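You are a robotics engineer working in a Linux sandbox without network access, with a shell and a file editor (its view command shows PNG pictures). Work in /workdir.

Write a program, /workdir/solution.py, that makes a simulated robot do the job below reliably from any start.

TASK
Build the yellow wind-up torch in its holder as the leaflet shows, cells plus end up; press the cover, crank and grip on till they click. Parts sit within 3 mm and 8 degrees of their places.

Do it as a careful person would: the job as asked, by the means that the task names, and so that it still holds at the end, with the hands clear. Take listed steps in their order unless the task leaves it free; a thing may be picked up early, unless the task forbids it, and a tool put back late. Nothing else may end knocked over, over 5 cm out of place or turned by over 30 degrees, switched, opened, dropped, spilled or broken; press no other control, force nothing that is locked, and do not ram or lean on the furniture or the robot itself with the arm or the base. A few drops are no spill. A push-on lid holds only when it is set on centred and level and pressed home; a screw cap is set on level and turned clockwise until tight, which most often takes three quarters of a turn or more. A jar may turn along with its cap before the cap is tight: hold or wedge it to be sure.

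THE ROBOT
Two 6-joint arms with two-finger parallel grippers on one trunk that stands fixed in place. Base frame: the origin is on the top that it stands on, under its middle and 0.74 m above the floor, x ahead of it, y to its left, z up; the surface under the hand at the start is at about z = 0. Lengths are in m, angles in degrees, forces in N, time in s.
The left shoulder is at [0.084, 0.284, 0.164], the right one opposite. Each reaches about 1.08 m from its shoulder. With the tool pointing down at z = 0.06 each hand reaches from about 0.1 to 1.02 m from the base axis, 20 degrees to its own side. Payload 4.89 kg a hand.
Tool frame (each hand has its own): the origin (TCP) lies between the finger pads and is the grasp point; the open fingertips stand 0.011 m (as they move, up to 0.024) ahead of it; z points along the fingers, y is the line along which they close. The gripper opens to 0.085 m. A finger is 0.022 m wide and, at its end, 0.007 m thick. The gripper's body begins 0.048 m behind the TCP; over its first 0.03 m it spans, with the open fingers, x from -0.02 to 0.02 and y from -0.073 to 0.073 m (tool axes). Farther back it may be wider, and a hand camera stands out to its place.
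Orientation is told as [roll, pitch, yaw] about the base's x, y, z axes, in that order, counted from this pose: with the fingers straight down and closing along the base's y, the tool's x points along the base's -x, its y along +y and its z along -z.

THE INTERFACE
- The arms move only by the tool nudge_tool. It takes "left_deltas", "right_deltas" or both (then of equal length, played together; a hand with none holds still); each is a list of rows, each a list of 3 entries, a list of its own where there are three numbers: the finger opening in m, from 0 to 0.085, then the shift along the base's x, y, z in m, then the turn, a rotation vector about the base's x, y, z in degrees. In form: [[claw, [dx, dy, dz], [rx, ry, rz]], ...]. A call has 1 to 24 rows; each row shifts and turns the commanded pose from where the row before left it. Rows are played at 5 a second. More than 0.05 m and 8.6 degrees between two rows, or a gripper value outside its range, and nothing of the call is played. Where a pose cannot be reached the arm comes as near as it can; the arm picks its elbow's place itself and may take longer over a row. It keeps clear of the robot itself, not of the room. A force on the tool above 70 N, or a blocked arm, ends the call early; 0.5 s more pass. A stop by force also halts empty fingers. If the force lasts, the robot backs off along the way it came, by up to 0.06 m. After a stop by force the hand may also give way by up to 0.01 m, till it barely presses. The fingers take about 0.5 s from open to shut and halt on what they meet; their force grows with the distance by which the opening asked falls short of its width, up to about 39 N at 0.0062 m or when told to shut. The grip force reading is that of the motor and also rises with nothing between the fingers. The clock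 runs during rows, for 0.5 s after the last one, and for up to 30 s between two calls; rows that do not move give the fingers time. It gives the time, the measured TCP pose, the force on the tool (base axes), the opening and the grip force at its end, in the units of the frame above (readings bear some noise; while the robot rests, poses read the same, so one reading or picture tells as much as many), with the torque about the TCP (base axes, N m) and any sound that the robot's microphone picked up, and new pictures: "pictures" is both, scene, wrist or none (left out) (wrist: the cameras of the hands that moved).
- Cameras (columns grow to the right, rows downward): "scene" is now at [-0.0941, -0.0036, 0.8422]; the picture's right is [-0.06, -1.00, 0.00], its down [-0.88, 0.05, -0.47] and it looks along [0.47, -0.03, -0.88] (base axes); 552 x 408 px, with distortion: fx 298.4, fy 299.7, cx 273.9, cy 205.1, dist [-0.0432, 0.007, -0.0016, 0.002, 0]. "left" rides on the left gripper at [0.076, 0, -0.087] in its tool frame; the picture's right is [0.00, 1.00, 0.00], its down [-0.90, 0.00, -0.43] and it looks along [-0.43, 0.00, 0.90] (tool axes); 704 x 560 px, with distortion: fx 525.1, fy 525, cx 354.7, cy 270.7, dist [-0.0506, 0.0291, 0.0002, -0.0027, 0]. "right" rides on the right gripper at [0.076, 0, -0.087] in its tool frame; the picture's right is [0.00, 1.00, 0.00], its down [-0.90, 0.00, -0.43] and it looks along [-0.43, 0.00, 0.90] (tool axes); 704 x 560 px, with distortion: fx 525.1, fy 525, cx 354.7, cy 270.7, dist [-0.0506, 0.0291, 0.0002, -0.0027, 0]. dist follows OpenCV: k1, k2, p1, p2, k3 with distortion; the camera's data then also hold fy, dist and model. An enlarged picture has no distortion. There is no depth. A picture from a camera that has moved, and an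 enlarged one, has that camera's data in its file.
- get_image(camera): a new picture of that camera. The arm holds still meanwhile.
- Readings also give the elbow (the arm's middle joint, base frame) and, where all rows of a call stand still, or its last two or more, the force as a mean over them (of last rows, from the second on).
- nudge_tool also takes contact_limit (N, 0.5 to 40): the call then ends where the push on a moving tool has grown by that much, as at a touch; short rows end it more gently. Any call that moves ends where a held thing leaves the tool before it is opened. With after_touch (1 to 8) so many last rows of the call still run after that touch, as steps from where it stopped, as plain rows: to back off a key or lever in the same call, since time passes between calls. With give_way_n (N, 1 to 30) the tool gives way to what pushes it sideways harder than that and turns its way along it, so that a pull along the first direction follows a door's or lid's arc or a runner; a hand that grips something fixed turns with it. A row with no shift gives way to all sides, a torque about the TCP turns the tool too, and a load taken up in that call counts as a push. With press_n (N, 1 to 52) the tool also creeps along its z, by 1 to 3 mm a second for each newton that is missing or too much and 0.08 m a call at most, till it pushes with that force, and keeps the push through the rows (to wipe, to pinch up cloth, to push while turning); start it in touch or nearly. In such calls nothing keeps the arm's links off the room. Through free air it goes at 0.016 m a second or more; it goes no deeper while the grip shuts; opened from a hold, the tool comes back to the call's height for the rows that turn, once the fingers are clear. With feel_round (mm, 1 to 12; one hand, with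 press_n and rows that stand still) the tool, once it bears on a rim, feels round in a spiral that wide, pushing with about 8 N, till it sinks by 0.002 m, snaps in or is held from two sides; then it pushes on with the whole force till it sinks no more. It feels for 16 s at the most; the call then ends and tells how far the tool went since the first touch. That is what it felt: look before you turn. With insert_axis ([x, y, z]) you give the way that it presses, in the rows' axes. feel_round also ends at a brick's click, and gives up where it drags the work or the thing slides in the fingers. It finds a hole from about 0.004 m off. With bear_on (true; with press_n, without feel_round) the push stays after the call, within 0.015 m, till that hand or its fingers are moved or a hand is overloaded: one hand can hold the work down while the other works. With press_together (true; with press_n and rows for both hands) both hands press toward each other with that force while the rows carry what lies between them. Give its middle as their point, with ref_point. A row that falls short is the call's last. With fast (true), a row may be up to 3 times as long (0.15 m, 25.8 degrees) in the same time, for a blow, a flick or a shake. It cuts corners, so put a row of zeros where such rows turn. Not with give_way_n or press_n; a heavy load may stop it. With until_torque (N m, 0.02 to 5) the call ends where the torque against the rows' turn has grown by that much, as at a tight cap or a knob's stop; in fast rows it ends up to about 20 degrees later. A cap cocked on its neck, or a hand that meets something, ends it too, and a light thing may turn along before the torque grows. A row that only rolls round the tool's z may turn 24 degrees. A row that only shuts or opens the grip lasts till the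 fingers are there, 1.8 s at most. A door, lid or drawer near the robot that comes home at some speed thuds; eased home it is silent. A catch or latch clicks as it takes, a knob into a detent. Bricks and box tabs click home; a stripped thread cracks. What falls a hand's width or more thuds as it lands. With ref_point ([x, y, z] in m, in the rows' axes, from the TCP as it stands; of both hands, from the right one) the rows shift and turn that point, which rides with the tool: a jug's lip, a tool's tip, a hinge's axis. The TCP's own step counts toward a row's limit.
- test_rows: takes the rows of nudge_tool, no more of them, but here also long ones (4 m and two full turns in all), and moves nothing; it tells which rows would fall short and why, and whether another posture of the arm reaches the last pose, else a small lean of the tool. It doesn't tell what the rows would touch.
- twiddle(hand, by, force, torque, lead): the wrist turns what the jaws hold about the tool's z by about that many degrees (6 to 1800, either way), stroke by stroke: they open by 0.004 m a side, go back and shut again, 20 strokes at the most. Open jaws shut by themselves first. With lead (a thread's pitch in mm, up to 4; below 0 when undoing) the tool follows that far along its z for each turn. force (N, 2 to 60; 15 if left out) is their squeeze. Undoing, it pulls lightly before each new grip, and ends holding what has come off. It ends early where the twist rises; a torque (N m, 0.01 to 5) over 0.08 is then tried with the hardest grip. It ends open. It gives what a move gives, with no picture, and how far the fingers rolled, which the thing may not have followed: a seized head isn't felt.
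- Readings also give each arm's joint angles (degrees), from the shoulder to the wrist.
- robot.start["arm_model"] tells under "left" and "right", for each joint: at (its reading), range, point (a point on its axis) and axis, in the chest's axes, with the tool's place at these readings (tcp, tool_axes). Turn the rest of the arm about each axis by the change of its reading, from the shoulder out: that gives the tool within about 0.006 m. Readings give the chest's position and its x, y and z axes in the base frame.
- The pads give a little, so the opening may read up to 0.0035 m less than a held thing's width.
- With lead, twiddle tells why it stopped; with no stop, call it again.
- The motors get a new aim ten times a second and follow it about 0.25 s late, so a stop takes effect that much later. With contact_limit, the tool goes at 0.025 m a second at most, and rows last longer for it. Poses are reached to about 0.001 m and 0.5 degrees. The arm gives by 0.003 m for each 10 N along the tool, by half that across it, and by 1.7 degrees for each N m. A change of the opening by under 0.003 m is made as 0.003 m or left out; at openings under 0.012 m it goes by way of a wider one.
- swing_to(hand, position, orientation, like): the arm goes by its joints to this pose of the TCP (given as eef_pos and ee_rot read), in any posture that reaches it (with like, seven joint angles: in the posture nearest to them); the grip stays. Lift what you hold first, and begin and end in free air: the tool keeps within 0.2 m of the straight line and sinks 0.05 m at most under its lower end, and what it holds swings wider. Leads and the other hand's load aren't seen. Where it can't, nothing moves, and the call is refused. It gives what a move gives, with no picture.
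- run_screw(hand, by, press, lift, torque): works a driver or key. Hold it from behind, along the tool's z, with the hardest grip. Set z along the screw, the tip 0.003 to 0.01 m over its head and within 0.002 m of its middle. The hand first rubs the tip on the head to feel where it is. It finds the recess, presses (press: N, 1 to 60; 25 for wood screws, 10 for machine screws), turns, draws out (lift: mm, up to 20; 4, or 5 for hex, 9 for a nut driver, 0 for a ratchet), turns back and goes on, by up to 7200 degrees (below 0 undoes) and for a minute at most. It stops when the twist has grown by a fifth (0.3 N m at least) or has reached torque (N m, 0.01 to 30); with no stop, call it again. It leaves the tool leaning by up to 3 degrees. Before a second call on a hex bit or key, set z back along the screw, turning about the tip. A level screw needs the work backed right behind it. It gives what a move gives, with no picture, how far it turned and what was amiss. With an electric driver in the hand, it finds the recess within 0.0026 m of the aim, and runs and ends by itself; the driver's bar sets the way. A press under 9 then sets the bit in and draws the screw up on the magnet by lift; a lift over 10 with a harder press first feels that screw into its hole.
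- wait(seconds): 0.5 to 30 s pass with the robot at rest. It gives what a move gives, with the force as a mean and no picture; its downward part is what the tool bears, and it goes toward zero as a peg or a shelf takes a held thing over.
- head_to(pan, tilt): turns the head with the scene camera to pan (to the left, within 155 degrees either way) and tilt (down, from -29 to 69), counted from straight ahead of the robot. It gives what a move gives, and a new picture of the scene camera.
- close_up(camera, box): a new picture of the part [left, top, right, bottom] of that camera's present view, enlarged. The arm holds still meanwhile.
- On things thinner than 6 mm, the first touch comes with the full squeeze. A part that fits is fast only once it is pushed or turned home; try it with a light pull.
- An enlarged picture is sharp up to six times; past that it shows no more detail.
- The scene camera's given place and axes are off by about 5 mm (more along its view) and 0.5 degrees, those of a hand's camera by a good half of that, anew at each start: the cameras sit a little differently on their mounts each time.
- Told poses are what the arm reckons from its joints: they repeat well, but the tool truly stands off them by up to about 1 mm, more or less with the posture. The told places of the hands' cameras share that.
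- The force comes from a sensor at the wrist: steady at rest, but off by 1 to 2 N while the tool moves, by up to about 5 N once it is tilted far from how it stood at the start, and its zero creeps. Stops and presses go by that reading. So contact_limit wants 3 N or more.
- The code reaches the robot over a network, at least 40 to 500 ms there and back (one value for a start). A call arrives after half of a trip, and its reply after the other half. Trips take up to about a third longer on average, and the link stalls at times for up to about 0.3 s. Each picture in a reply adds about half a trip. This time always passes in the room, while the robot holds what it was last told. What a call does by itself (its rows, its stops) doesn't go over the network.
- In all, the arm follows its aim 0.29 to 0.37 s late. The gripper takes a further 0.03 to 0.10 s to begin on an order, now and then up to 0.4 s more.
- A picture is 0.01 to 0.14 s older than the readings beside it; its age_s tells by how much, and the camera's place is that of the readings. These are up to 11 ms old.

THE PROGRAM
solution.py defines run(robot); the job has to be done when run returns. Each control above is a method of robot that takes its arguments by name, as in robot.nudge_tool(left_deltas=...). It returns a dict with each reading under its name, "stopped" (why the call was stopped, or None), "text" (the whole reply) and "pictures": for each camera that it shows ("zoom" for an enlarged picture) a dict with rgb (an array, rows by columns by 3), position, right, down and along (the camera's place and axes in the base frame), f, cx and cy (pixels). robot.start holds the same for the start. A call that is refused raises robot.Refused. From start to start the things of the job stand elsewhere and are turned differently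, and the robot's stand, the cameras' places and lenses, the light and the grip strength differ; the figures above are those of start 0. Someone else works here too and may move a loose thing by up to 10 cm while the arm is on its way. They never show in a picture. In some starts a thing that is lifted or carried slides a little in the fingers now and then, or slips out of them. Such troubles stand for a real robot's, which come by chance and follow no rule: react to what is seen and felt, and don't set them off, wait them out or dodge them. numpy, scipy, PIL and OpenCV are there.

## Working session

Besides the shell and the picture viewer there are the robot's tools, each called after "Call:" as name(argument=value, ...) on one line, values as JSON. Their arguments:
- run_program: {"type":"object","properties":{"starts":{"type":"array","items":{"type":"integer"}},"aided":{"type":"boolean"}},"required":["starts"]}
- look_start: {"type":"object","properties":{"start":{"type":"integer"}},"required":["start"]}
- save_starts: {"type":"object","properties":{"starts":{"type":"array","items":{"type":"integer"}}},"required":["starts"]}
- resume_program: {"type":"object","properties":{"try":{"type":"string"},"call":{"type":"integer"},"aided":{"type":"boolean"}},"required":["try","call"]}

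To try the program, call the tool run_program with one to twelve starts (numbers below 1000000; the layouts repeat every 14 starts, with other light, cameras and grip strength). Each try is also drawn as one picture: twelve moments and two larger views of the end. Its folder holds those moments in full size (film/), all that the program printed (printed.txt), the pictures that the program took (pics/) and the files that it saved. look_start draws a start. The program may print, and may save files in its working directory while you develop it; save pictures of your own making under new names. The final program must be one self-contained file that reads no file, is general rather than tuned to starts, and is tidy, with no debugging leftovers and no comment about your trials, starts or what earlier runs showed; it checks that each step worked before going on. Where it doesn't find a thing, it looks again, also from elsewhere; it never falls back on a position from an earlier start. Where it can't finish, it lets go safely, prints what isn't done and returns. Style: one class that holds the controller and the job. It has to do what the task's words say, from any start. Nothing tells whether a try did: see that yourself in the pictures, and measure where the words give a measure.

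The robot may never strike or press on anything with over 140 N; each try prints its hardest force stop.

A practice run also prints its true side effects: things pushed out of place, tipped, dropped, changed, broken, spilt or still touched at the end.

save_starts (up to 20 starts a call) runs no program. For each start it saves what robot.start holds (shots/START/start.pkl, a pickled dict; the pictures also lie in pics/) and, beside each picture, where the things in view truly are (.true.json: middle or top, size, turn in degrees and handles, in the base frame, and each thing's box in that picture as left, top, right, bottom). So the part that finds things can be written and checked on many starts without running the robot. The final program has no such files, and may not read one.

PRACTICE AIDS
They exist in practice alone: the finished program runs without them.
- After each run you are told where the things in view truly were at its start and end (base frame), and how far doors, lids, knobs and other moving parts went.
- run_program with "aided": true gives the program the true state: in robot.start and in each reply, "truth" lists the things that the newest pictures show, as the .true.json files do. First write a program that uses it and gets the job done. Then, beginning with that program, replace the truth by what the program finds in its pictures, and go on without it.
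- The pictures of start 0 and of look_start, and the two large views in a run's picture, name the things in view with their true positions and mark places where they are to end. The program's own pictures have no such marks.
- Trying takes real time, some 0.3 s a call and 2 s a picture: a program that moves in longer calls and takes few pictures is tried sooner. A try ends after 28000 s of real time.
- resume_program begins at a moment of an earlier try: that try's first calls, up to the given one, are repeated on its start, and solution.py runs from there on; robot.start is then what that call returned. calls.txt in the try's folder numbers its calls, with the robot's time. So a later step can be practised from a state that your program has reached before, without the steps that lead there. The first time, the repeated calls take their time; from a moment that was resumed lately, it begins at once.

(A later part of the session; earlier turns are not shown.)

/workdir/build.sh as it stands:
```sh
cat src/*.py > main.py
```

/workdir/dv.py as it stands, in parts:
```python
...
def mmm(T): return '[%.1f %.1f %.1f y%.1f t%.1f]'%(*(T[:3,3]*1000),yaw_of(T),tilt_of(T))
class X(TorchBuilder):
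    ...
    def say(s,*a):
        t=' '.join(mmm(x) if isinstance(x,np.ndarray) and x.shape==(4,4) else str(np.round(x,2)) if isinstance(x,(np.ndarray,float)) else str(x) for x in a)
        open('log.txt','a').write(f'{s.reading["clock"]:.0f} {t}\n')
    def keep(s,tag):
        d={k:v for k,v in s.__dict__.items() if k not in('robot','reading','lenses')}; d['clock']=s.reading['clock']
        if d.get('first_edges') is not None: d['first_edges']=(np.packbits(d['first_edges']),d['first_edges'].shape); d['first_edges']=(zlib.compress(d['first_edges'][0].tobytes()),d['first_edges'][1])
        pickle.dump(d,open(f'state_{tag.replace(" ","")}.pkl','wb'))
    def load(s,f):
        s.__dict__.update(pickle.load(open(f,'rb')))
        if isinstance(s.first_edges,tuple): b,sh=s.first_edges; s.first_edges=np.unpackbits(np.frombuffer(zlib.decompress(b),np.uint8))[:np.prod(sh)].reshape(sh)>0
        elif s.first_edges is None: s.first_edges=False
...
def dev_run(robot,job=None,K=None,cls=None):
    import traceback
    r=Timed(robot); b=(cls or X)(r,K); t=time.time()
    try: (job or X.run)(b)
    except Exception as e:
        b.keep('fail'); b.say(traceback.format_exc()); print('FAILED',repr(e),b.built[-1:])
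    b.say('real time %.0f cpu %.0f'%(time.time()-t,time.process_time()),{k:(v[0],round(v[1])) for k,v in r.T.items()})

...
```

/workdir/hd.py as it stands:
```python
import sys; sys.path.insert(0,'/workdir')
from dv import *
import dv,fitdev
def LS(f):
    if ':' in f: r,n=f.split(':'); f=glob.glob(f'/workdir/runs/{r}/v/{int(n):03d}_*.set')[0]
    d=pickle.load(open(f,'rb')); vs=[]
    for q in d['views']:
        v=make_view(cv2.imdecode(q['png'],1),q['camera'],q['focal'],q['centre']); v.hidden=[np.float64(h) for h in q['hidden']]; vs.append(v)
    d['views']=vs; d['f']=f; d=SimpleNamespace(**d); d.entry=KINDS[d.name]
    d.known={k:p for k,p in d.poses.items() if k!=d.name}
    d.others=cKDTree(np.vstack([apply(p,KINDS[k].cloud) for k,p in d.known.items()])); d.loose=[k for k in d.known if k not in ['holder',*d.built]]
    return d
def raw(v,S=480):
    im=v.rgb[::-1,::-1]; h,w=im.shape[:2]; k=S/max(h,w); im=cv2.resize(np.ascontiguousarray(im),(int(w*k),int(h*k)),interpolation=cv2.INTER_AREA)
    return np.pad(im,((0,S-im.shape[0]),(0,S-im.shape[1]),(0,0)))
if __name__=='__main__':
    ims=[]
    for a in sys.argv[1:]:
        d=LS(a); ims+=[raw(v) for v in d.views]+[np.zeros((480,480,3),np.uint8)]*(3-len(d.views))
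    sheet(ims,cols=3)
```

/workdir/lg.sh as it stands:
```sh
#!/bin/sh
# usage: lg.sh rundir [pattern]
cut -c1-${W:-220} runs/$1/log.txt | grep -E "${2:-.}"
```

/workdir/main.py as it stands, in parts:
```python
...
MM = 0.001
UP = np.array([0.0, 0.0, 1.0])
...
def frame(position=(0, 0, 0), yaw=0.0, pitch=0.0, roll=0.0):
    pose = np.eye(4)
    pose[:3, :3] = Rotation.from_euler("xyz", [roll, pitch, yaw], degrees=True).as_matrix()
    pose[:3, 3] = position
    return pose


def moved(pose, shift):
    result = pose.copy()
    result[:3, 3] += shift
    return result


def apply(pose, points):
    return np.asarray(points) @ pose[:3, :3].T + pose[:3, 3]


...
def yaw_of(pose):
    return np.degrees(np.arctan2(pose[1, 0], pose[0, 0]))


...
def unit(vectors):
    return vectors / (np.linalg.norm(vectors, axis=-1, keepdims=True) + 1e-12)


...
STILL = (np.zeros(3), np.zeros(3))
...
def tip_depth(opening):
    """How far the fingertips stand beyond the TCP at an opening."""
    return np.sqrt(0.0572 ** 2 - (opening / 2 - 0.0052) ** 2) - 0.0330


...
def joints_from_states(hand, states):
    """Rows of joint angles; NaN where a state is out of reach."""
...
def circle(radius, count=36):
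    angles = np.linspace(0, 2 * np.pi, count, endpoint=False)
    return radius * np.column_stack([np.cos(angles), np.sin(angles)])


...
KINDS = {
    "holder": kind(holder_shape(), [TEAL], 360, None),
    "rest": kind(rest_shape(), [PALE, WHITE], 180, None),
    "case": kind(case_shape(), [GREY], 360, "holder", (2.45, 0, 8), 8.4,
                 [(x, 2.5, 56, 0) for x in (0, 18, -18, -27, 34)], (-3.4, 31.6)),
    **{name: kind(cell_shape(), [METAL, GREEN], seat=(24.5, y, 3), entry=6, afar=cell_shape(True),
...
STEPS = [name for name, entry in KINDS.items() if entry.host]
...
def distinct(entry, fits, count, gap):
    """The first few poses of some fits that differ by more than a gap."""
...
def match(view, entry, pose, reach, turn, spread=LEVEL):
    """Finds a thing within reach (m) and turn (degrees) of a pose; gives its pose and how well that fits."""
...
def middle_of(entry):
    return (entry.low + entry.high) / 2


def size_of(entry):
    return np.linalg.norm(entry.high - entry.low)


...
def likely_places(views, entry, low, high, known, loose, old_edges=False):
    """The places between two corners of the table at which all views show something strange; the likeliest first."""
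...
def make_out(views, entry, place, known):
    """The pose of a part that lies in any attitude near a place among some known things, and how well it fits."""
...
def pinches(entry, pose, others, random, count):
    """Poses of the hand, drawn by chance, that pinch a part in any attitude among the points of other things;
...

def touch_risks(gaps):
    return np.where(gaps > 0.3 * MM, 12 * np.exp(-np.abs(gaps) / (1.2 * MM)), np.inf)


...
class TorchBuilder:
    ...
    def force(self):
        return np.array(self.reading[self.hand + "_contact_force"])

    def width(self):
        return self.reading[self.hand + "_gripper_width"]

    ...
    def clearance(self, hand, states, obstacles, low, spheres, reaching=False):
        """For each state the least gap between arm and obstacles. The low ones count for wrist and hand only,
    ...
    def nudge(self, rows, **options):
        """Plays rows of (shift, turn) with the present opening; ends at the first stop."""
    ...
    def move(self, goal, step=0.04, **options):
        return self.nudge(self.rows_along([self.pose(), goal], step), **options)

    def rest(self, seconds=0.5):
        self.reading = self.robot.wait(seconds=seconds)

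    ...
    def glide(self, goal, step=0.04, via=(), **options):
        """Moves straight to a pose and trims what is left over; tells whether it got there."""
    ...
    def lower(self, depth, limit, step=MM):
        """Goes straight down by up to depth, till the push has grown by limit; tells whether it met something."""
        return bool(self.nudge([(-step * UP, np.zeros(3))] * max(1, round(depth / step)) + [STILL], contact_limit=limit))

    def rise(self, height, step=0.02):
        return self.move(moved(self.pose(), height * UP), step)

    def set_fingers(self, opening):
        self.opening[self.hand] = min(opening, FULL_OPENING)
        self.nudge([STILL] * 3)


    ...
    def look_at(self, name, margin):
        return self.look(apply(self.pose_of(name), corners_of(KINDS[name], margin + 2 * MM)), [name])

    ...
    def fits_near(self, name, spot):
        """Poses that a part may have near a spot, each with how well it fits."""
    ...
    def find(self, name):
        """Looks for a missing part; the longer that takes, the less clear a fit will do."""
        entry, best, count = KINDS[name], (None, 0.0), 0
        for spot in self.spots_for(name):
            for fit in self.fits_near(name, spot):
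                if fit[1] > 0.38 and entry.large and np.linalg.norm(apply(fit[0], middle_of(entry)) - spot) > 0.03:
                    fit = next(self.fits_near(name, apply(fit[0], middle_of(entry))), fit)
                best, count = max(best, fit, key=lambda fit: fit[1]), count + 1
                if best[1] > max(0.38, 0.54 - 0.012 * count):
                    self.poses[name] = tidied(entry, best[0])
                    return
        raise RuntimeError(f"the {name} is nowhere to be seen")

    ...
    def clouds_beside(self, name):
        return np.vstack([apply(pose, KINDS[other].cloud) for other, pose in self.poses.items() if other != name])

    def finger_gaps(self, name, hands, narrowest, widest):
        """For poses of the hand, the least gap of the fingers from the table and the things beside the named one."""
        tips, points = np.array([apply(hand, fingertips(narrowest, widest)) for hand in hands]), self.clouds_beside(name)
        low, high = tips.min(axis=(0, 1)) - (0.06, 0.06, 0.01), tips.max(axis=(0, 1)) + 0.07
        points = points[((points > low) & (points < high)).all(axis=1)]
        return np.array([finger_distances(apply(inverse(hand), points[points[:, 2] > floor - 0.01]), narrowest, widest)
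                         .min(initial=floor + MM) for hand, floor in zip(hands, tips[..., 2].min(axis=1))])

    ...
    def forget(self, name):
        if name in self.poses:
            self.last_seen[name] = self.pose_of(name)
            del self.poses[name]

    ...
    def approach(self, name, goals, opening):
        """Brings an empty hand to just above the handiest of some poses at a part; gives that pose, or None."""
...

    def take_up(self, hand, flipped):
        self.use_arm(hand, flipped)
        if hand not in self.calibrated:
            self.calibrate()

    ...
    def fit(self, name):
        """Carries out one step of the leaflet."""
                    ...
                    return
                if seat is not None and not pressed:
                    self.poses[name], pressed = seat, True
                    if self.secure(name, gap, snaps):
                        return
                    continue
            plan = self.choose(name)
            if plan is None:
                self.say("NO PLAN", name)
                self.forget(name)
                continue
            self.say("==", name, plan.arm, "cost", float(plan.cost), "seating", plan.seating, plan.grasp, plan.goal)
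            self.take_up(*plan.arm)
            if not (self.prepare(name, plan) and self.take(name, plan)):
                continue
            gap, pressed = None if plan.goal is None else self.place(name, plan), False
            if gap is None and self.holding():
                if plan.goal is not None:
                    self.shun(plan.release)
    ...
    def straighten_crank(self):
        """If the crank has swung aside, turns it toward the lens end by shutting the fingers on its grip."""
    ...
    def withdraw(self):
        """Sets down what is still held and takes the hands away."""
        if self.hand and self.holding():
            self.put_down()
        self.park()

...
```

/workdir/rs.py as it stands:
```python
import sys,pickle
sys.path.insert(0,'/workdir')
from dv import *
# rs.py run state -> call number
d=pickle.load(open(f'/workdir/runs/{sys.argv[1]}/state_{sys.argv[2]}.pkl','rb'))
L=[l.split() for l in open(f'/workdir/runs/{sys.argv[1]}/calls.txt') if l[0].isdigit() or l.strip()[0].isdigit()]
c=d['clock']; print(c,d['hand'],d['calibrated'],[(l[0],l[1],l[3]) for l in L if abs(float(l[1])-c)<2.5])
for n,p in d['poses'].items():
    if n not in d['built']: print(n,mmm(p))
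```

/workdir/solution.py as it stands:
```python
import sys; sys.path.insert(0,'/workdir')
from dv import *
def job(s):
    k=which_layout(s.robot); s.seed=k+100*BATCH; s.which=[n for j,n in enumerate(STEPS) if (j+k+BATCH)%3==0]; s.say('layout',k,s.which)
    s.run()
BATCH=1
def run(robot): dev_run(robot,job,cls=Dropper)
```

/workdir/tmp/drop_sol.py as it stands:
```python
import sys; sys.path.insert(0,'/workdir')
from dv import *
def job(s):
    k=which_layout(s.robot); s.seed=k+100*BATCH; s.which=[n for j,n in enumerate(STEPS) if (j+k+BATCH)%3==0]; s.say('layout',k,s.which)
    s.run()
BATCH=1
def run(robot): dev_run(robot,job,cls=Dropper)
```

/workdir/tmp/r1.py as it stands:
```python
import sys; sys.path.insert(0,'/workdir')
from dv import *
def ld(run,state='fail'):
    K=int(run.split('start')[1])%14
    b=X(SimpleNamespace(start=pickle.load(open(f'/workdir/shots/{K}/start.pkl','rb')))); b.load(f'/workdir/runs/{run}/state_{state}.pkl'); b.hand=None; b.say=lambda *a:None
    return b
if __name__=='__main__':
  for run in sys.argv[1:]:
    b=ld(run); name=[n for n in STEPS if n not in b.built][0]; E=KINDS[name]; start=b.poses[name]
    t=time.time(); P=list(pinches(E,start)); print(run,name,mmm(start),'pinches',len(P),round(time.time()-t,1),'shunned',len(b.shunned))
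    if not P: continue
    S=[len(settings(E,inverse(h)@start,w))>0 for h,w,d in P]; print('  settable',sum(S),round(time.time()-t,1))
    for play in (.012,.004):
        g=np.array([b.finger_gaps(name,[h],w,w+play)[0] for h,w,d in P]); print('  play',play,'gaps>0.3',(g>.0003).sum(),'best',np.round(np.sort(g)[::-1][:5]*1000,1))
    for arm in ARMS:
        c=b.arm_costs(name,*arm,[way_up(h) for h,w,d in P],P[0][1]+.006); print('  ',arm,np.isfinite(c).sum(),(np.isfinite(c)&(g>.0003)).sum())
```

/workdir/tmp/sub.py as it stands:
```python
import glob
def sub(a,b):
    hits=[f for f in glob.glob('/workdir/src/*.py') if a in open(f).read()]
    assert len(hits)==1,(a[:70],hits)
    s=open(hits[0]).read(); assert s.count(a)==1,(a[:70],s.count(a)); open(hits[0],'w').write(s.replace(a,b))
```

```bash
cd /workdir && python - <<'E'
import sys; sys.path.insert(0,'/workdir/tmp')
from sub import sub
sub('''                    fit = next(self.fits_near(name, apply(fit[0], middle_of(entry))), fit)
''','''                    fit = max(fit, next(self.fits_near(name, apply(fit[0], middle_of(entry))), fit), key=lambda fit: fit[1])
''')
sub('''            poses = [pose @ sway for pose in distinct(entry, fits, 5, 3 * coarse) for sway in sways]
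''','''            sways += [frame((x * MM, 0, 0)) for x in (-48, -32, -16, 16, 32, 48) if entry.large]
            poses = [pose @ sway for pose in distinct(entry, fits, 5, 3 * coarse) for sway in sways]
''')
sub('return score > 0.47 and np.linalg.norm(offset[:2, 3]) < 2.2 * MM and (not KINDS[name].period or abs(yaw_of(offset)) < 4)',
    'return (score > (0.38 if entry.teeth else 0.47) and np.linalg.norm(offset[:2, 3]) < 2.2 * MM\n                and (not entry.period or abs(yaw_of(offset)) < 4))')
sub('''        view = self.look_at(name, 6 * MM)
        pose, score = match(view, KINDS[name], self.poses[name], 3 * MM, 3)
''','''        entry, view = KINDS[name], self.look_at(name, 6 * MM)
        pose, score = match(view, entry, self.poses[name], 3 * MM, 3)
''')
sub('if score < (0.42 if name in self.last_seen else 0.52):','if score < (0.42 if entry.teeth or name in self.last_seen else 0.52):')
sub('''                    self.built.append(name)
                    return
''','''                    self.poses[name] = seat
                    self.built.append(name)
                    return
''')
sub('''            if self.glide(above) and self.glide(near, 0.005, contact_limit=6):
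''','''            clear = MM * goal[:3, 0] * (name == "cover" and plan.seating)
            if self.glide(moved(above, clear)) and self.glide(near, 0.005, [moved(near, clear)], contact_limit=6):
''')
sub('if gap < max(2 * MM, guide - 3 * MM) and np','if gap < np.clip(guide - 3 * MM, 2 * MM, 5.5 * MM) and np')
sub('''        joints = joints_from_states(hand, states)
        gaps = np.full''','''        if len(states) > 600:
            return np.concatenate([self.clearance(hand, share, obstacles, low, spheres, reaching) for share in np.array_split(states, 2)])
        joints = joints_from_states(hand, states)
        gaps = np.full''')
E
sh build.sh; cat > tmp/h9.py <<'E'
import sys; sys.path.insert(0,'/workdir')
from hd import *
part=int(sys.argv[-1])
fs=sorted(f for p in ('031','033') for n in ('cover','case') for f in glob.glob(f'/workdir/runs/{p}*/v/*close_{n}.set'))
for f in fs[part::2]:
    d=LS(f); E=d.entry; reach=.035+size_of(E)/2
    places=likely_places(d.views,E,d.spot-reach,d.spot+reach,d.known,d.loose)
    t=time.time(); out=[]
    for pl in places[:1]:
        p,s=make_out(d.views,E,pl,d.known); out.append(f'{s:.2f}{mmm(p)}')
    n=int(os.path.basename(f)[:3]); L=[l for l in open(os.path.dirname(f)+'/../log.txt')]
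    old=[l.split('score')[1].strip() for l in L if f' {n+1} fits_near' in l]; fo=[l for l in L[[i for i,l in enumerate(L) if f' {n} close' in l][0]:] if ' found ' in l][:1]
    print(f.split('/')[3],n,d.name,*out,'%.0fs'%(time.time()-t),'| old',*old,'| found',fo[0].split(d.name)[1][:36] if fo else '',flush=True)
E
cat par.sh; sh par.sh tmp/h9.py
```

```text
# par.sh script args: runs part 0 and 1 in parallel
s=$1; shift
OMP_NUM_THREADS=1 python $s 0 "$@" > tmp/o0.txt 2>&1 & OMP_NUM_THREADS=1 python $s 1 "$@" > tmp/o1.txt 2>&1; wait; cat tmp/o0.txt tmp/o1.txt
031_start70 10 case 0.65[220.0 67.9 8.7 y-80.1 t18.2] 14s | old 0.65 [220.0 67.9 8.7 y-80.1 t18.2] | found  [220.0 67.9 9.0 y-80.1 t18.2] guide
031_start73 135 cover 0.79[271.7 -122.9 26.9 y-120.0 t179.8] 11s | old 0.73 [272.5 -123.5 0.0 y-120.1 t1.1] | found  [272.5 -123.5 0.0 y-120.1 t0.0] gui
031_start73 143 cover 0.90[271.1 -122.6 26.9 y-120.1 t179.8] 12s | old 0.55 [270.7 -122.3 2.4 y-120.1 t3.6] | found  [270.7 -122.3 1.8 y-120.1 t3.6] gui
031_start73 152 cover 0.89[271.3 -122.6 27.3 y-120.1 t179.9] 11s | old 0.57 [263.9 -135.5 27.4 y59.9 t179.8] | found  [263.9 -135.5 27.2 y59.9 t179.8] gu
031_start73 182 cover 0.91[308.8 -138.8 26.9 y-59.9 t179.9] 9s | old 0.78 [308.9 -138.8 27.1 y-59.8 t179.5] | found  [308.9 -138.8 27.2 y-59.8 t179.5] g
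031_start73 199 cover 0.84[282.6 144.8 27.0 y-69.0 t180.0] 9s | old 0.77 [282.8 144.8 27.2 y-69.0 t179.4] | found  [282.8 144.8 27.3 y-69.0 t179.4] gu
031_start73 211 cover 0.80[290.1 -0.5 27.3 y-90.2 t179.9] 14s | old 0.43 [291.8 -5.9 3.3 y90.0 t5.8] | found  [289.6 -0.4 27.6 y-90.0 t178.8] gui
031_start73 226 cover 0.82[290.3 -0.5 27.3 y-89.6 t179.9] 13s | old 0.47 [290.5 -35.1 27.5 y90.4 t179.6] | found  [290.3 -0.7 27.2 y-89.6 t179.7] gui
031_start77 9 case 0.31[34.3 -167.8 0.9 y79.1 t0.3] 12s | old 0.31 [34.3 -167.8 0.9 y79.1 t0.3] | found  [31.2 -183.5 0.0 y79.1 t0.0] guided
031_start77 53 case 0.74[309.8 180.5 0.2 y89.4 t0.2] 13s | old 0.74 [309.8 180.5 0.2 y89.4 t0.2] | found  [309.8 180.5 0.0 y89.4 t0.0] guided
031_start79 172 cover 0.72[130.0 -28.3 18.0 y-107.2 t26.1] 23s | old 0.48 [133.1 -18.3 19.1 y72.8 t26.0] | found  [130.0 -28.3 18.9 y-107.3 t26.1] gu
033_start86 10 case 0.71[231.5 156.8 3.9 y-85.1 t4.4] 16s | old 0.71 [231.5 156.8 3.9 y-85.1 t4.4] | found  [232.6 155.6 2.0 y-84.7 t3.0] guide
033_start86 16 case 0.73[232.1 156.9 4.1 y-85.0 t4.2] 15s | old 0.52 [232.6 155.6 3.0 y-84.7 t3.0] | found  [232.6 155.6 2.0 y-84.7 t3.0] guide
033_start89 14 case 0.70[237.1 147.0 4.1 y-93.7 t4.5] 13s | old 0.58 [237.0 144.8 4.1 y-93.7 t4.3] | found  [237.0 144.8 4.5 y-93.7 t4.3] guide
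033_start89 123 cover 0.81[260.9 -38.5 -0.7 y-70.9 t0.0] 16s | old 0.50 [252.1 -13.1 -0.7 y-70.9 t0.1] | found  [252.1 -13.1 0.0 y-70.9 t0.0] guide
033_start89 142 cover 0.85[270.1 -229.9 -0.3 y-90.0 t0.0] 8s | old 0.50 [270.2 -203.4 -0.2 y-90.0 t0.2] | found  [270.2 -203.4 0.0 y-90.0 t0.0] guid
033_start89 167 cover 0.81[189.3 179.6 -1.0 y-179.7 t0.4] 8s | old 0.81 [189.3 179.6 -1.0 y-179.7 t0.4] | found  [189.3 179.6 0.0 y-179.7 t0.0] guid
033_start95 10 case 0.66[227.7 135.5 3.1 y-77.4 t8.7] 14s | old 0.66 [227.7 135.5 3.1 y-77.4 t8.7] | found  [228.0 136.1 4.5 y-77.4 t9.1] guide
033_start95 16 case 0.69[227.3 136.1 3.8 y-77.3 t9.0] 14s | old 0.34 [228.5 131.1 3.4 y-77.3 t8.9] | found  [228.0 136.1 4.5 y-77.4 t9.1] guide
033_start95 141 cover 0.46[180.3 -47.7 25.3 y91.3 t33.6] 21s | old 0.30 [179.7 -13.8 25.5 y91.1 t33.6] | found  [180.1 -48.2 25.6 y-88.7 t34.4] gui
033_start95 150 cover 0.60[180.3 -48.2 25.0 y-88.7 t33.4] 21s | old 0.38 [179.8 -24.5 25.1 y-88.7 t32.8] | found  [180.1 -48.2 25.6 y-88.7 t34.4] gui
031_start73 10 case 0.73[225.0 119.7 5.7 y-86.0 t11.5] 13s | old 0.73 [225.0 119.7 5.7 y-86.0 t11.5] | found  [225.0 119.7 5.9 y-86.0 t11.5] guid
031_start73 139 cover 0.84[271.4 -122.6 26.5 y-120.1 t179.8] 12s | old 0.56 [271.1 -122.4 1.3 y-120.1 t3.1] | found  [271.1 -122.4 1.6 y-120.1 t3.1] gui
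031_start73 147 cover 0.89[271.2 -122.7 26.8 y-120.1 t179.8] 12s | old 0.52 [255.1 -150.5 26.8 y-120.1 t179.7] | found  [255.1 -150.5 27.3 y-120.1 t179.7] 
031_start73 159 cover 0.64[338.2 -82.5 27.0 y-60.0 t179.7] 12s | old 0.40 [321.8 -54.3 27.0 y-59.9 t179.9] | found  [338.2 -81.6 3.0 y120.3 t0.0] guide
031_start73 192 cover 0.73[282.2 146.2 26.7 y-69.0 t179.1] 11s | old 0.19 [305.3 98.3 34.6 y-69.4 t110.3] | found  [282.8 144.8 27.3 y-69.0 t179.4] gu
031_start73 205 cover 0.82[302.9 -12.6 26.9 y11.7 t179.7] 13s | old 0.77 [302.9 -12.6 27.2 y11.7 t179.7] | found  [302.9 -12.6 27.3 y11.7 t179.7] gui
031_start73 219 cover 0.81[300.9 -18.7 27.1 y5.8 t179.7] 14s | old 0.41 [282.5 -20.9 30.0 y5.9 t174.1] | found  [300.9 -18.7 27.2 y5.8 t179.7] guid
031_start76 10 case 0.57[210.9 87.7 8.8 y-88.5 t6.7] 16s | old 0.57 [210.9 87.7 8.8 y-88.5 t6.7] | found  [210.9 87.7 8.5 y-88.5 t6.7] guided
031_start77 35 case 0.40[250.2 -156.1 5.0 y-179.7 t5.3] 14s | old 0.28 [220.7 -156.6 -0.4 y-179.5 t0.1] | found  [250.5 -156.4 0.0 y-179.5 t0.0] gui
031_start79 10 case 0.40[182.9 19.9 28.7 y-95.9 t173.1] 13s | old 0.40 [182.9 19.9 28.7 y-95.9 t173.1] | found  [182.8 20.9 14.1 y-94.9 t5.0] guide
031_start82 10 case 0.74[233.1 71.5 4.8 y-91.7 t9.4] 14s | old 0.74 [233.1 71.5 4.8 y-91.7 t9.4] | found  [233.1 71.5 4.8 y-91.7 t9.4] guided
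033_start86 12 case 0.69[231.7 156.9 4.5 y-85.1 t5.2] 17s | old 0.34 [236.0 108.1 7.2 y94.7 t5.2] | found  [232.6 155.6 2.0 y-84.7 t3.0] guide
033_start89 10 case 0.35[237.9 143.3 6.6 y-98.0 t6.2] 13s | old 0.18 [234.0 97.3 7.4 y84.1 t6.3] | found  [237.0 144.8 4.5 y-93.7 t4.3] guide
033_start89 117 cover 0.80[260.9 -38.7 -0.9 y-70.9 t0.1] 16s | old 0.44 [252.3 -13.8 -0.8 y-70.9 t0.3] | found  [252.1 -13.1 0.0 y-70.9 t0.0] guide
033_start89 140 cover 0.76[269.9 -230.0 -0.4 y-90.0 t0.1] 9s | old 0.76 [269.9 -230.0 -0.4 y-90.0 t0.1] | found  [270.2 -203.4 0.0 y-90.0 t0.0] guid
033_start89 164 cover 0.78[189.3 179.6 -1.1 y-179.7 t0.1] 9s | old 0.50 [194.1 179.6 -1.0 y-179.7 t0.2] | found  [189.3 179.6 0.0 y-179.7 t0.0] guid
033_start90 10 case 0.68[175.4 26.7 15.0 y-88.9 t5.4] 13s | old 0.32 [176.9 23.8 28.7 y-88.7 t165.6] | found  [175.4 26.7 14.7 y-88.9 t5.5] guide
033_start95 12 case 0.43[227.6 136.2 4.0 y-78.5 t7.8] 14s | old 0.25 [233.4 108.7 3.7 y-77.4 t8.8] | found  [228.0 136.1 4.5 y-77.4 t9.1] guide
033_start95 26 case 0.66[228.0 136.1 4.1 y-77.4 t9.1] 13s | old 0.66 [228.0 136.1 4.1 y-77.4 t9.1] | found  [228.0 136.1 4.5 y-77.4 t9.1] guide
033_start95 147 cover 0.67[180.2 -48.2 25.4 y-88.7 t33.9] 22s | old 0.38 [179.9 -33.3 25.4 y-88.7 t33.7] | found  [180.1 -48.2 25.6 y-88.7 t34.4] gui
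033_start95 167 cover 0.74[164.8 -12.6 21.9 y-87.6 t3.8] 21s | old 0.42 [163.7 13.6 20.6 y92.3 t3.6] | found  [164.9 -12.6 21.9 y-87.7 t3.3] guid
```

```bash
cd /workdir && sed -n 95,124p src/30_shapes.py; grep -n "def finger_distances" -A14 src/*.py | cut -d- -f3- | head -24; python rs.py 033_start86 lostcell3 | head -1
```

```text
FINGER = np.array([(11, 0, 7.2, 0, 0), (7.5, 6, 10.2, 3.5, 470), (15, 0, 33, 33, 0)]) * MM


def finger_distances(points, narrowest, widest):
    """Signed distances of points in the hand's frame from the fingers, between two openings."""
    x, y, z = np.abs(points[:, :1]), np.abs(points[:, 1:2]), points[:, 2:] + tip_depth(narrowest)
    half_width, inner, outer, rise, slope = FINGER.T
    beyond = y - widest / 2 - outer - slope * np.maximum(z - rise, 0)
    gaps = np.stack([x - half_width, np.maximum(narrowest / 2 + inner - y, beyond), rise - z])
    return (np.linalg.norm(np.maximum(gaps, 0), axis=0) + np.minimum(gaps.max(axis=0), 0)).min(axis=1)


def pads_shape(opening):
    half, tip = opening / MM / 2, -tip_depth(opening) / MM
    return joined(*(prism(rectangle(22, outer - inner), tip + 3.5, tip + 37.5, (-0.5, side * (half + (inner + outer) / 2)))
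                    for side in (-1, 1) for inner, outer in ((0, 1.5), (1.5, 6.5))))


def finger_triangles(opening):
    half, tip = opening / MM / 2, -tip_depth(opening) / MM
    return np.concatenate([
        prism(rectangle(2 * half_width, outer - inner + 4 * (slope > 0)), tip + rise, 70,
              (0, side * (half + (inner + outer) / 2 + 2 * (slope > 0)))).triangles
        for half_width, inner, outer, rise, slope in FINGER / MM for side in (-1, 1)])


# What the gripper hides from its own camera at the viewing opening.
VIEWING_OPENING = 0.04
GRIPPER_SHAPE = joined(*(prism(rectangle(length, width), -23, top, (x, side * y)) for side in (-1, 1)
                         for length, width, top, x, y in ((70, 110, -22, 48, 75), (30, 16, 40, 3, 27))))
src/30_shapes.py:98:def finger_distances(points, narrowest, widest):
    """Signed distances of points in the hand's frame from the fingers, between two openings."""
    x, y, z = np.abs(points[:, :1]), np.abs(points[:, 1:2]), points[:, 2:] + tip_depth(narrowest)
    half_width, inner, outer, rise, slope = FINGER.T
    beyond = y - widest / 2 - outer - slope * np.maximum(z - rise, 0)
    gaps = np.stack([x - half_width, np.maximum(narrowest / 2 + inner - y, beyond), rise - z])
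    return (np.linalg.norm(np.maximum(gaps, 0), axis=0) + np.minimum(gaps.max(axis=0), 0)).min(axis=1)


def pads_shape(opening):
    half, tip = opening / MM / 2, -tip_depth(opening) / MM
    return joined(*(prism(rectangle(22, outer - inner), tip + 3.5, tip + 37.5, (-0.5, side * (half + (inner + outer) / 2)))
                    for side in (-1, 1) for inner, outer in ((0, 1.5), (1.5, 6.5))))


437.4 right {'right'} [('211', '435.5', 'nudge_tool'), ('212', '437.4', 'wait'), ('213', '438.1', 'test_rows')]
```

```bash
cd /workdir && python - <<'E'
import sys; sys.path.insert(0,'/workdir/tmp')
from sub import sub
sub('''            sways += [frame((x * MM, 0, 0)) for x in (-48, -32, -16, 16, 32, 48) if entry.large]
''','''            sways += [frame((x * MM, 0, 0), yaw) for x in range(-48, 49, 16) for yaw in (0, 180) if entry.large]
''')
sub('if best[1] > max(0.38, 0.54 - 0.012 * count):','if best[1] > max(0.38, 0.54 + 0.06 * entry.large - 0.012 * count):')
sub('''                self.say("NO PLAN", name)
                self.forget(name)
''','''                self.say("NO PLAN", name)
                self.shove(name)
''')
sub('''    def take_up(self, hand, flipped):''','''    def shove(self, name):
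        """Drags a part that no pinch gets at, with the shut fingertips on its top, to where it has more room."""
        entry, pose = KINDS[name], self.poses[name]
        points = apply(pose, entry.cloud)
        top = points[points[:, 2] > points[:, 2].max() - 0.5 * MM].mean(axis=0) + tip_depth(0) * UP
        hands = [frame(top, yaw) @ frame((x * MM, y * MM, 0)) for yaw in range(0, 360, 15) for x in (0, -7, 7) for y in (0, -4, 4)]
        for shift in free_shifts(entry, pose, self.clouds_beside(name), self.random)[:12]:
            gaps = np.min([self.finger_gaps(name, [moved(hand, share * shift) for hand in hands], 0, 0) for share in (0, 0.7, 1.4)], axis=0)
            self.say("  shove", shift * 1000, (gaps > 0.5 * MM).sum())
            if gaps.max() > 0.5 * MM and self.approach(name, [hands[k] for k in np.flatnonzero(gaps > 0.5 * MM)], 0) is not None:
                if self.lower(0.016, 4):
                    self.nudge([(-MM * UP, np.zeros(3)), STILL])
                    self.say("  shoving", self.pose(), self.force())
                    self.move(moved(self.pose(), 1.4 * shift), 2 * MM, contact_limit=10)
                    self.say("  shoved", self.pose(), self.force())
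                self.rise(0.03, 0.01)
                break
        self.forget(name)

    def take_up(self, hand, flipped):''')
sub('''def touch_risks(gaps):''','''def free_shifts(entry, pose, others, random):
    """Level shifts for which a part has room among the points of other things; first those that let it be pinched."""
    points = apply(pose, entry.cloud)
    walls, shifts = cKDTree(others[others[:, 2] > points[:, 2].min() + 1.5 * MM]), []
    for way in np.column_stack([circle(4 * MM, 12), np.zeros(12)]):
        touching = [(walls.query(points + step * way, distance_upper_bound=MM)[0] < MM).sum() for step in range(6)]
        shifts += [step * way for step in (1, 2, 3, 5) if max(touching[:step + 1]) < touching[0] + 6]
    outward = unit((0.25, 0, 0) - pose[:3, 3])
    return sorted(shifts, key=lambda shift: random.random() - shift @ outward / 0.02
                  - len(list(itertools.islice(pinches(entry, moved(pose, shift), others, random, 300), 4))))


def touch_risks(gaps):''')
E
sh build.sh; cat > tmp/r5.py <<'E'
import sys; sys.path.insert(0,'/workdir/tmp')
from r1 import *
b=ld('033_start86'); name='cell 3'; b.poses[name]=b.last_seen[name]; E=KINDS[name]; pose=b.poses[name]; print(mmm(pose))
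t=time.time(); S=free_shifts(E,pose,b.clouds_beside(name),b.random); print(time.time()-t)
points=apply(pose,E.cloud); top = points[points[:, 2] > points[:, 2].max() - 0.5 * MM].mean(axis=0) + tip_depth(0) * UP
hands = [frame(top, yaw) @ frame((x * MM, y * MM, 0)) for yaw in range(0, 360, 15) for x in (0, -7, 7) for y in (0, -4, 4)]
for s in S:
    gaps = np.min([b.finger_gaps(name, [moved(hand, share * s) for hand in hands], 0, 0) for share in (0, 0.7, 1.4)], axis=0)
    print(np.round(s*1000,1),len(list(pinches(E,moved(pose,s),b.clouds_beside(name),b.random,1500))),(gaps>.0005).sum(),gaps.max()*1000)
E
python tmp/r5.py
```

```text
[167.5 6.3 18.1 y175.0 t90.1]
6.23285436630249
[-10.  -17.3   0. ] 67 0 -3.2335531130932016
[-6.9 -4.   0. ] 11 0 -0.2616310804174275
[-6.  10.4  0. ] 1 0 0.06770673759153023
[ 0. 12.  0.] 0 0 0.41440946098202264
[-0. -8.  0.] 5 0 0.06607079219967879
[ 2.  -3.5  0. ] 0 12 2.225654150739623
[ -0. -12.   0.] 0 0 -0.28919833603767775
[2.  3.5 0. ] 0 44 4.075917547775022
[4.  6.9 0. ] 0 40 4.075917547775022
[0. 4. 0.] 0 38 3.8614204521976876
[-4.   6.9  0. ] 0 2 0.7241589605245634
[3.5 2.  0. ] 0 34 3.8477857406660054
[ -0. -20.   0.] 0 0 -0.589458598070431
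[-3.5 -2.   0. ] 0 14 1.50507583094468
[0. 8. 0.] 0 16 1.4220041792498177
[-0. -4.  0.] 1 18 2.7010006358285135
[-4.  -6.9  0. ] 1 0 -1.9081839913902858
[-2.  -3.5  0. ] 0 16 2.8255750681208216
[ -6.  -10.4   0. ] 8 0 -3.2119175232911856
[-8.  0.  0.] 0 0 -0.3288574155097283
[-2.   3.5  0. ] 0 26 2.8944257364892074
[-12.   0.   0.] 0 0 -1.1784268170253465
[-4.  0.  0.] 0 14 1.50507583094468
[-3.5  2.   0. ] 0 24 2.6285344268986535
[-20.   0.   0.] 2 0 -1.2983680351739968
```

```bash
cd /workdir && python - <<'E'
import sys; sys.path.insert(0,'/workdir/tmp')
from sub import sub
sub('''    walls, shifts = cKDTree(others[others[:, 2] > points[:, 2].min() + 1.5 * MM]), []
    for way in np.column_stack([circle(4 * MM, 12), np.zeros(12)]):
        touching = [(walls.query(points + step * way, distance_upper_bound=MM)[0] < MM).sum() for step in range(6)]
        shifts += [step * way for step in (1, 2, 3, 5) if max(touching[:step + 1]) < touching[0] + 6]
''','''    hull, shifts = ConvexHull(points).equations, []
    walls = others[cKDTree(points).query(others, distance_upper_bound=0.02)[0] < 1]
    for way in np.column_stack([circle(3 * MM, 16), np.zeros(16)]):
        sunk = [(((walls - step * way) @ hull[:, :3].T + hull[:, 3]).max(axis=1) < -1.2 * MM).sum() for step in range(7)]
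        shifts += [step * way for step in (1, 2, 4, 6) if max(sunk[:step + 1]) <= sunk[0]]
''')
sub('from scipy.spatial import cKDTree','from scipy.spatial import ConvexHull, cKDTree')
sub('for share in (0, 0.7, 1.4)], axis=0)','for share in (0, 0.5, 1)], axis=0)')
sub('self.move(moved(self.pose(), 1.4 * shift), 2 * MM, contact_limit=10)','self.move(moved(self.pose(), 1.3 * shift), 2 * MM, contact_limit=10)')
sub('self.random)[:12]:','self.random):')
sub('''            if gaps.max() > 0.5 * MM and self.approach(name, [hands[k] for k in np.flatnonzero(gaps > 0.5 * MM)], 0) is not None:
                if self.lower(0.016, 4):
                    self.nudge([(-MM * UP, np.zeros(3)), STILL])
                    self.say("  shoving", self.pose(), self.force())
                    self.move(moved(self.pose(), 1.3 * shift), 2 * MM, contact_limit=10)
                    self.say("  shoved", self.pose(), self.force())
                self.rise(0.03, 0.01)
                break
''','''            if gaps.max() < 0.5 * MM:
                continue
            if self.approach(name, [hands[k] for k in np.flatnonzero(gaps >= 0.5 * MM)], 0) is not None:
                if self.lower(0.016, 4):
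                    self.nudge([(-MM * UP, np.zeros(3)), STILL])
                    self.say("  shoving", self.pose(), self.force())
                    self.move(moved(self.pose(), 1.3 * shift), 2 * MM, contact_limit=10)
                    self.say("  shoved", self.pose(), self.force())
                self.rise(0.03, 0.01)
            break
''')
sub('for x in (0, -7, 7) for y in (0, -4, 4)]','for x in (0, -8, 8) for y in (0, -5, 5)]')
E
sh build.sh; sed -i 's/(0, 0.7, 1.4)/(0,.5,1)/; s/(0, -7, 7)/(0,-8,8)/; s/(0, -4, 4)/(0,-5,5)/' tmp/r5.py; python tmp/r5.py | head -16
cat > tmp/res_sol.py <<'E'
import sys; sys.path.insert(0,'/workdir')
from dv import *
RUN,STATE,K,N='033_start86','lostcell3',2,1
def job(s):
    s.load(f'/workdir/runs/{RUN}/state_{STATE}.pkl'); s.rest()
    for name in [n for n in STEPS if n not in s.built][:N]:
        s.keep(name); s.fit(name)
    if len(s.built)==len(STEPS): s.keep('end'); s.straighten_crank()
    s.withdraw()
def run(robot): dev_run(robot,job,K)
E
cp tmp/res_sol.py solution.py
```

```text
[167.5 6.3 18.1 y175.0 t90.1]
7.644029140472412
[ 2.3 -5.5  0. ] 5 14 2.3407113977255536
[2.1 2.1 0. ] 0 38 4.605561446242302
[2.3 5.5 0. ] 0 32 3.8614204521976876
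[4.2 4.2 0. ] 0 40 4.546844860006655
[-2.8 -1.1  0. ] 0 26 4.0564371838591065
[-0. -3.  0.] 0 22 4.160353649528209
[ 4.6 11.1  0. ] 0 26 3.701602196534941
[3. 0. 0.] 0 34 4.605561446242302
[0. 6. 0.] 0 32 3.8614204521976876
[-1.1  2.8  0. ] 0 38 4.256731558581863
[ 2.1 -2.1  0. ] 0 24 4.014422042891574
[ 2.8 -1.1  0. ] 0 30 4.276590315508526
[-4.2 -4.2  0. ] 0 14 2.5557681209710768
[ 0. 12.  0.] 1 8 0.7074542852085038
```

Call:
resume_program(try="033_start86", call=212, aided=true)

```text
start 86: the program ran to its end; ended at 1206 s after 314 calls; force stops 1, the hardest at 70 N; side effects: none; picture: runs/034_start86/film.png
truly, at the start (base frame, m): bottom case middle [0.258, 0.267, 0.016], turned -82.0 degrees; short cell middle [0.18, 0.164, 0.009], turned -23.0 degrees; dynamo middle [0.109, 0.158, 0.01], turned -98.0 degrees; white gear middle [0.083, 0.228, 0.006], turned -72.0 degrees; blue gear middle [0.024, 0.133, 0.006], turned -103.0 degrees; switch board middle [0.043, -0.153, 0.018], turned -118.0 degrees; triple reflector middle [0.156, -0.23, 0.013], turned -83.0 degrees; flat lens middle [0.024, -0.188, 0.018], turned -118.0 degrees; top cover middle [0.252, -0.281, 0.014], turned -114.0 degrees; crank grip middle [0.096, -0.229, 0.008], turned -99.0 degrees; leaflet middle [0.44, -0.059, 0.133], turned -95.0 degrees; gear carton middle [0.53, 0.44, 0.065], turned -87.0 degrees; dynamo carton middle [0.54, -0.41, 0.05], turned -94.0 degrees
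truly, at the end (base frame, m): bottom case middle [0.165, -0.012, 0.024], turned -90.0 degrees; short cell middle [0.182, -0.036, 0.02], turned -12.0 degrees; short cell middle [0.149, -0.036, 0.02], turned -58.0 degrees; short cell middle [0.165, -0.037, 0.02], turned -125.0 degrees; dynamo middle [0.109, 0.158, 0.01], turned -98.0 degrees; white gear middle [0.083, 0.228, 0.006], turned -72.0 degrees; blue gear middle [0.024, 0.133, 0.006], turned -103.0 degrees; red gear middle [0.136, 0.288, 0.013], turned -76.0 degrees; switch board middle [0.043, -0.153, 0.018], turned -118.0 degrees; push button middle [0.105, -0.177, 0.009], turned -77.0 degrees; triple reflector middle [0.156, -0.23, 0.013], turned -83.0 degrees; flat lens middle [0.024, -0.188, 0.018], turned -118.0 degrees; top cover middle [0.252, -0.281, 0.014], turned -114.0 degrees; crank arm middle [0.077, -0.298, 0.008], turned -6.0 degrees; crank grip middle [0.096, -0.229, 0.008], turned -99.0 degrees
truly, parts that move: sample box inner wall turns from 90 (shut) to 0 (open) degrees: 0 at the start, 0 to 0 on the way, 0 at the end; sample box wall top turns from 90 (shut) to 0 (open) degrees: -0 at the start, -0 to -0 on the way, -0 at the end; sample box right front ear turns from 90 (shut) to 0 (open) degrees: -0 at the start, -0 to -0 on the way, -0 at the end
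```

```bash
cd /workdir && W=170 ./lg.sh 034_start86 | grep -v "room\|slide\|places\|close views\|fits_near\|heard None stopped stopped in row [0-9]* (.*the force on the tool changed" | cut -c1-150 | head -90
```

```text
458 found cell 3 [167.2 6.3 18.6 y-3.9 t88.7] guided None
458 NO PLAN cell 3
458   shove [-5.54 -2.3   0.  ] 26
502   shoving [180.2 12.5 48.5 y60.2 t0.1] [-0.2 -0.6  3.7]
503   shoved [173.5 9.8 48.8 y60.2 t0.1] [ 2.1 -0.2  4.2]
522 found cell 3 [162.6 6.1 17.8 y-4.9 t89.8] guided None
522 NO PLAN cell 3
522   shove [ 4.24 -4.24  0.  ] 4
563   shoving [177.7 12.9 48.7 y15.0 t0.2] [ 0.1 -0.3  3.6]
565   shoved [182.9 6.6 48.8 y14.9 t0.2] [-1.3 -0.3  3.4]
584 found cell 3 [167.8 1.6 18.7 y-3.6 t89.5] guided None
584 == cell 3 ('right', False) cost 40.63 seating False [-24.9 -0.0 18.6 y-0.0 t90.2] None
600   45 take cell 3 score 0.69 [167.8 1.9 18.7 y-4.6 t89.5]
611 heard None stopped stopped in row 2 (right hand): the force on the tool passed its limit at 70 N (the readings are from after the stop); the comma
611 width 0.0 [-0.2  0.7  5.2]
613 take failed [0.1 0.2 5.0 y-0.0 t0.1] [0.4 0.6 0.1]
636 found cell 3 [167.2 4.5 18.3 y-16.5 t89.7] guided None
636 NO PLAN cell 3
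636   shove [ 2.12 -2.12  0.  ] 14
674   shoving [181.1 10.1 48.7 y29.8 t0.1] [0.4 0.  3.6]
676   shoved [183.2 8.0 48.6 y29.8 t0.2] [-0.9  1.1  3.4]
697 found cell 3 [169.5 2.6 18.3 y-17.6 t89.8] guided None
697 == cell 3 ('left', False) cost 44.31 seating False [-26.3 0.0 18.3 y-0.0 t91.5] None
740 travel failed no path [   177.12    -31.55     90.        0.    90000.   178766.09]
769 pads 0.71 [-0.2 -2.6 -0.9 y-0.1 t0.2]
769   50 calibrate holder score 0.70 [164.5 -10.1 0.2 y-90.1 t0.0]
769   51 calibrate holder score 0.71 [164.2 -10.5 -0.1 y-90.0 t0.2]
769   52 calibrate holder score 0.67 [164.7 -9.8 0.4 y-90.2 t0.1]
769   53 calibrate holder score 0.57 [164.4 -9.9 0.0 y-90.2 t0.0]
769   54 calibrate holder score 0.59 [164.8 -10.2 -0.2 y-90.1 t0.0]
769 mount [2.9 0.4 -0.3 y-0.2 t0.2] holder [164.5 -10.1 0.0 y-90.1 t0.0]
784   55 take cell 3 score 0.67 [169.2 2.5 18.3 y-18.2 t89.8]
797 width 0.0 [-1.5  1.9 10.5]
799 take failed [-0.6 -0.4 4.0 y-0.3 t0.3] [-1.1 -0.3  0.6]
820 found cell 3 [169.1 1.8 18.0 y-22.2 t89.1] guided None
820 NO PLAN cell 3
820   shove [-5.54  2.3   0.  ] 6
857   shoving [180.1 7.2 48.2 y45.0 t0.2] [-1.4  0.1  3.2]
859   shoved [173.1 10.0 48.7 y45.0 t0.1] [-0.2 -0.7  4.2]
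880 found cell 3 [166.2 3.2 17.5 y-22.9 t89.1] guided None
880 == cell 3 ('left', False) cost 49.53 seating False [-20.6 -20.6 7.8 y-38.0 t90.0] None
908   60 take cell 3 score 0.64 [166.0 3.0 17.5 y-23.0 t89.1]
920 width 7.5 [-5.2 -1.6  3.9]
922 take failed [0.9 -0.1 0.2 y-0.4 t0.2] [-3.8 -1.8  0.5]
950 found cell 3 [170.0 2.3 17.4 y-7.3 t89.3] guided None
950 == cell 3 ('left', False) cost 48.29 seating False [-26.3 -0.0 12.7 y-0.0 t108.7] None
978   63 take cell 3 score 0.65 [169.8 2.7 17.4 y-6.9 t89.3]
988 width 14.1 [-1.5 -1.3  1.2]
988   64 sight_hold cell 3 score 0.64 [169.9 3.4 17.4 y-7.9 t89.3]
988   in hand [20.3 -0.6 -20.4 y0.9 t108.6] bias [0.3 0.0 -0.2 y0.1 t0.2]
992 put down cell 3 [278.5 -0.1 7.3 y24.3 t90.6] [265.5 0.5 33.0 y0.0 t18.0] 30.39
1008   65 check_hold cell 3 score 0.57 [278.8 1.2 59.8 y13.6 t90.5]
1017   near [-2.7 0.3 0.0 y-1.0 t0.6]
1019   low [0.3 -0.0 -0.0 y-1.0 t0.6] [-1.3 -0.8  0.2]
1019   66 check_hold cell 3 score 0.60 [278.9 0.4 5.5 y96.5 t89.9]
1019   offset [1.5 -0.5 -0.2 y-1.0 t1.2] [-1.3 -0.8  0.2]
1042 found cell 3 [278.4 1.8 7.1 y-179.7 t88.8] guided None
1042 == cell 3 ('left', False) cost 26.48 seating False [-19.3 0.0 15.6 y180.0 t83.3] None
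1059   69 take cell 3 score 0.69 [278.4 1.9 7.1 y-179.4 t88.8]
1072 width 14.1 [-1.8 -1.4  0.2]
1072   70 sight_hold cell 3 score 0.63 [278.0 2.3 7.1 y-179.4 t88.8]
1072   in hand [13.0 0.1 -20.7 y178.2 t83.5] bias [0.1 -0.0 -0.0 y0.0 t0.5]
1076 put down cell 3 [270.0 -22.7 2.2 y89.8 t20.5] [270.0 -35.2 23.2 y-90.0 t63.0] 6.52
1093   71 check_hold cell 3 score 0.64 [270.1 -22.7 52.7 y90.3 t20.5]
1101   near [-1.1 -0.0 2.6 y0.8 t0.7]
1103   low [-0.3 0.1 0.4 y0.7 t0.7] [-4.3 -2.2  0.5]
1103   72 check_hold cell 3 score 0.59 [270.2 -23.1 2.8 y90.4 t21.0]
1103   offset [-0.3 0.1 0.4 y0.7 t0.7] [-4.3 -2.2  0.5]
1134 found cell 3 [269.2 -24.6 0.0 y0.0 t0.0] guided None
1134 == cell 3 ('left', False) cost 8.94 seating True [0.0 0.0 33.5 y-10.0 t0.0] [164.4 -37.1 11.0 y-90.2 t0.0]
1151   75 sight_host case score 0.54 [164.9 -12.3 8.0 y-90.1 t0.0]
1151   host alone [-0.0 0.0 0.0 y0.1 t0.0] 0.63
1156   76 take cell 3 score 0.70 [268.9 -24.5 0.0 y0.0 t0.0]
1168 width 14.1 [-2.2 -1.3  0.3]
1168   77 sight_hold cell 3 score 0.66 [269.2 -24.1 0.0 y0.0 t0.0]
1168   in hand [0.5 -0.0 -34.1 y10.1 t0.4] bias [-0.9 0.3 1.2 y0.0 t0.8]
1176   78 check_hold cell 3 score 0.59 [163.6 -37.0 52.0 y9.8 t1.1]
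1184   near [-0.1 -0.1 9.0 y99.9 t0.2]
1188   low [-0.1 0.2 -0.3 y99.9 t0.2] [-2.9 -0.1  3.8]
1189   79 check_hold cell 3 score 0.55 [164.0 -36.5 12.3 y9.8 t0.9]
1189   offset [-0.1 0.2 -0.3 y99.9 t0.2] [-3.  -0.1  3.6]
1194 home True
1195   80 inspect cell 3 score 0.62 [165.0 -36.5 11.0 y-90.1 t0.0]
1195   inspect [-0.2 0.1 0.0 y-0.0 t0.0]
1206 real time 713 cpu 235 {'wait': (47, 36), 'test_rows': (57, 130), 'nudge_tool': (148, 260), 'close_up': (53, 43), 'swing_to': (9, 10)}
```

```bash
cd /workdir && python - <<'E'
import sys; sys.path.insert(0,'/workdir/tmp')
from sub import sub
sub('''            self.set_fingers(0)
            self.say("width"''','''            if plan.goal is None:
                self.set_fingers(plan.width - 3 * MM)
                self.say("first width", self.width() * 1000, plan.width * 1000, self.force(), self.reading[self.hand + "_grasp_force"])
            if self.width() > plan.width - 2.5 * MM and self.force()[2] < 15:
                self.set_fingers(0)
            self.say("width"''')
sub('''            if abs(self.width() - plan.width + MM) < 3 * MM:''','''            if self.opening[self.hand] == 0 and abs(self.width() - plan.width + MM) < 3 * MM:''')
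sub('''    """A part that is as good as upright or on the table is taken to be so, and a round one to have its y level."""''',
    '''    """A part that is as good as upright or on a floor is taken to be so, and a round one to have its y level."""''')
sub('''    lowest = apply(pose, entry.cloud)[:, 2].min()
    return moved(pose, -lowest * UP) if lowest < 1.2 * MM else pose
''','''    lowest = apply(pose, entry.cloud)[:, 2].min()
    gap = min((lowest - floor for floor in FLOORS), key=abs)
    return moved(pose, -gap * UP) if abs(gap) < 1.2 * MM or lowest < 0 else pose
''')
sub('''TABLE_AREA = ''','''FLOORS = (0, 0.008, 0.011)
TABLE_AREA = ''')
E
sh build.sh; grep -h "^[0-9]* width" -B2 runs/033*/log.txt | grep -c width; sed -i 's/^BATCH=.*/BATCH=2/' tmp/drop_sol.py && cp tmp/drop_sol.py solution.py
```

```text
214
```

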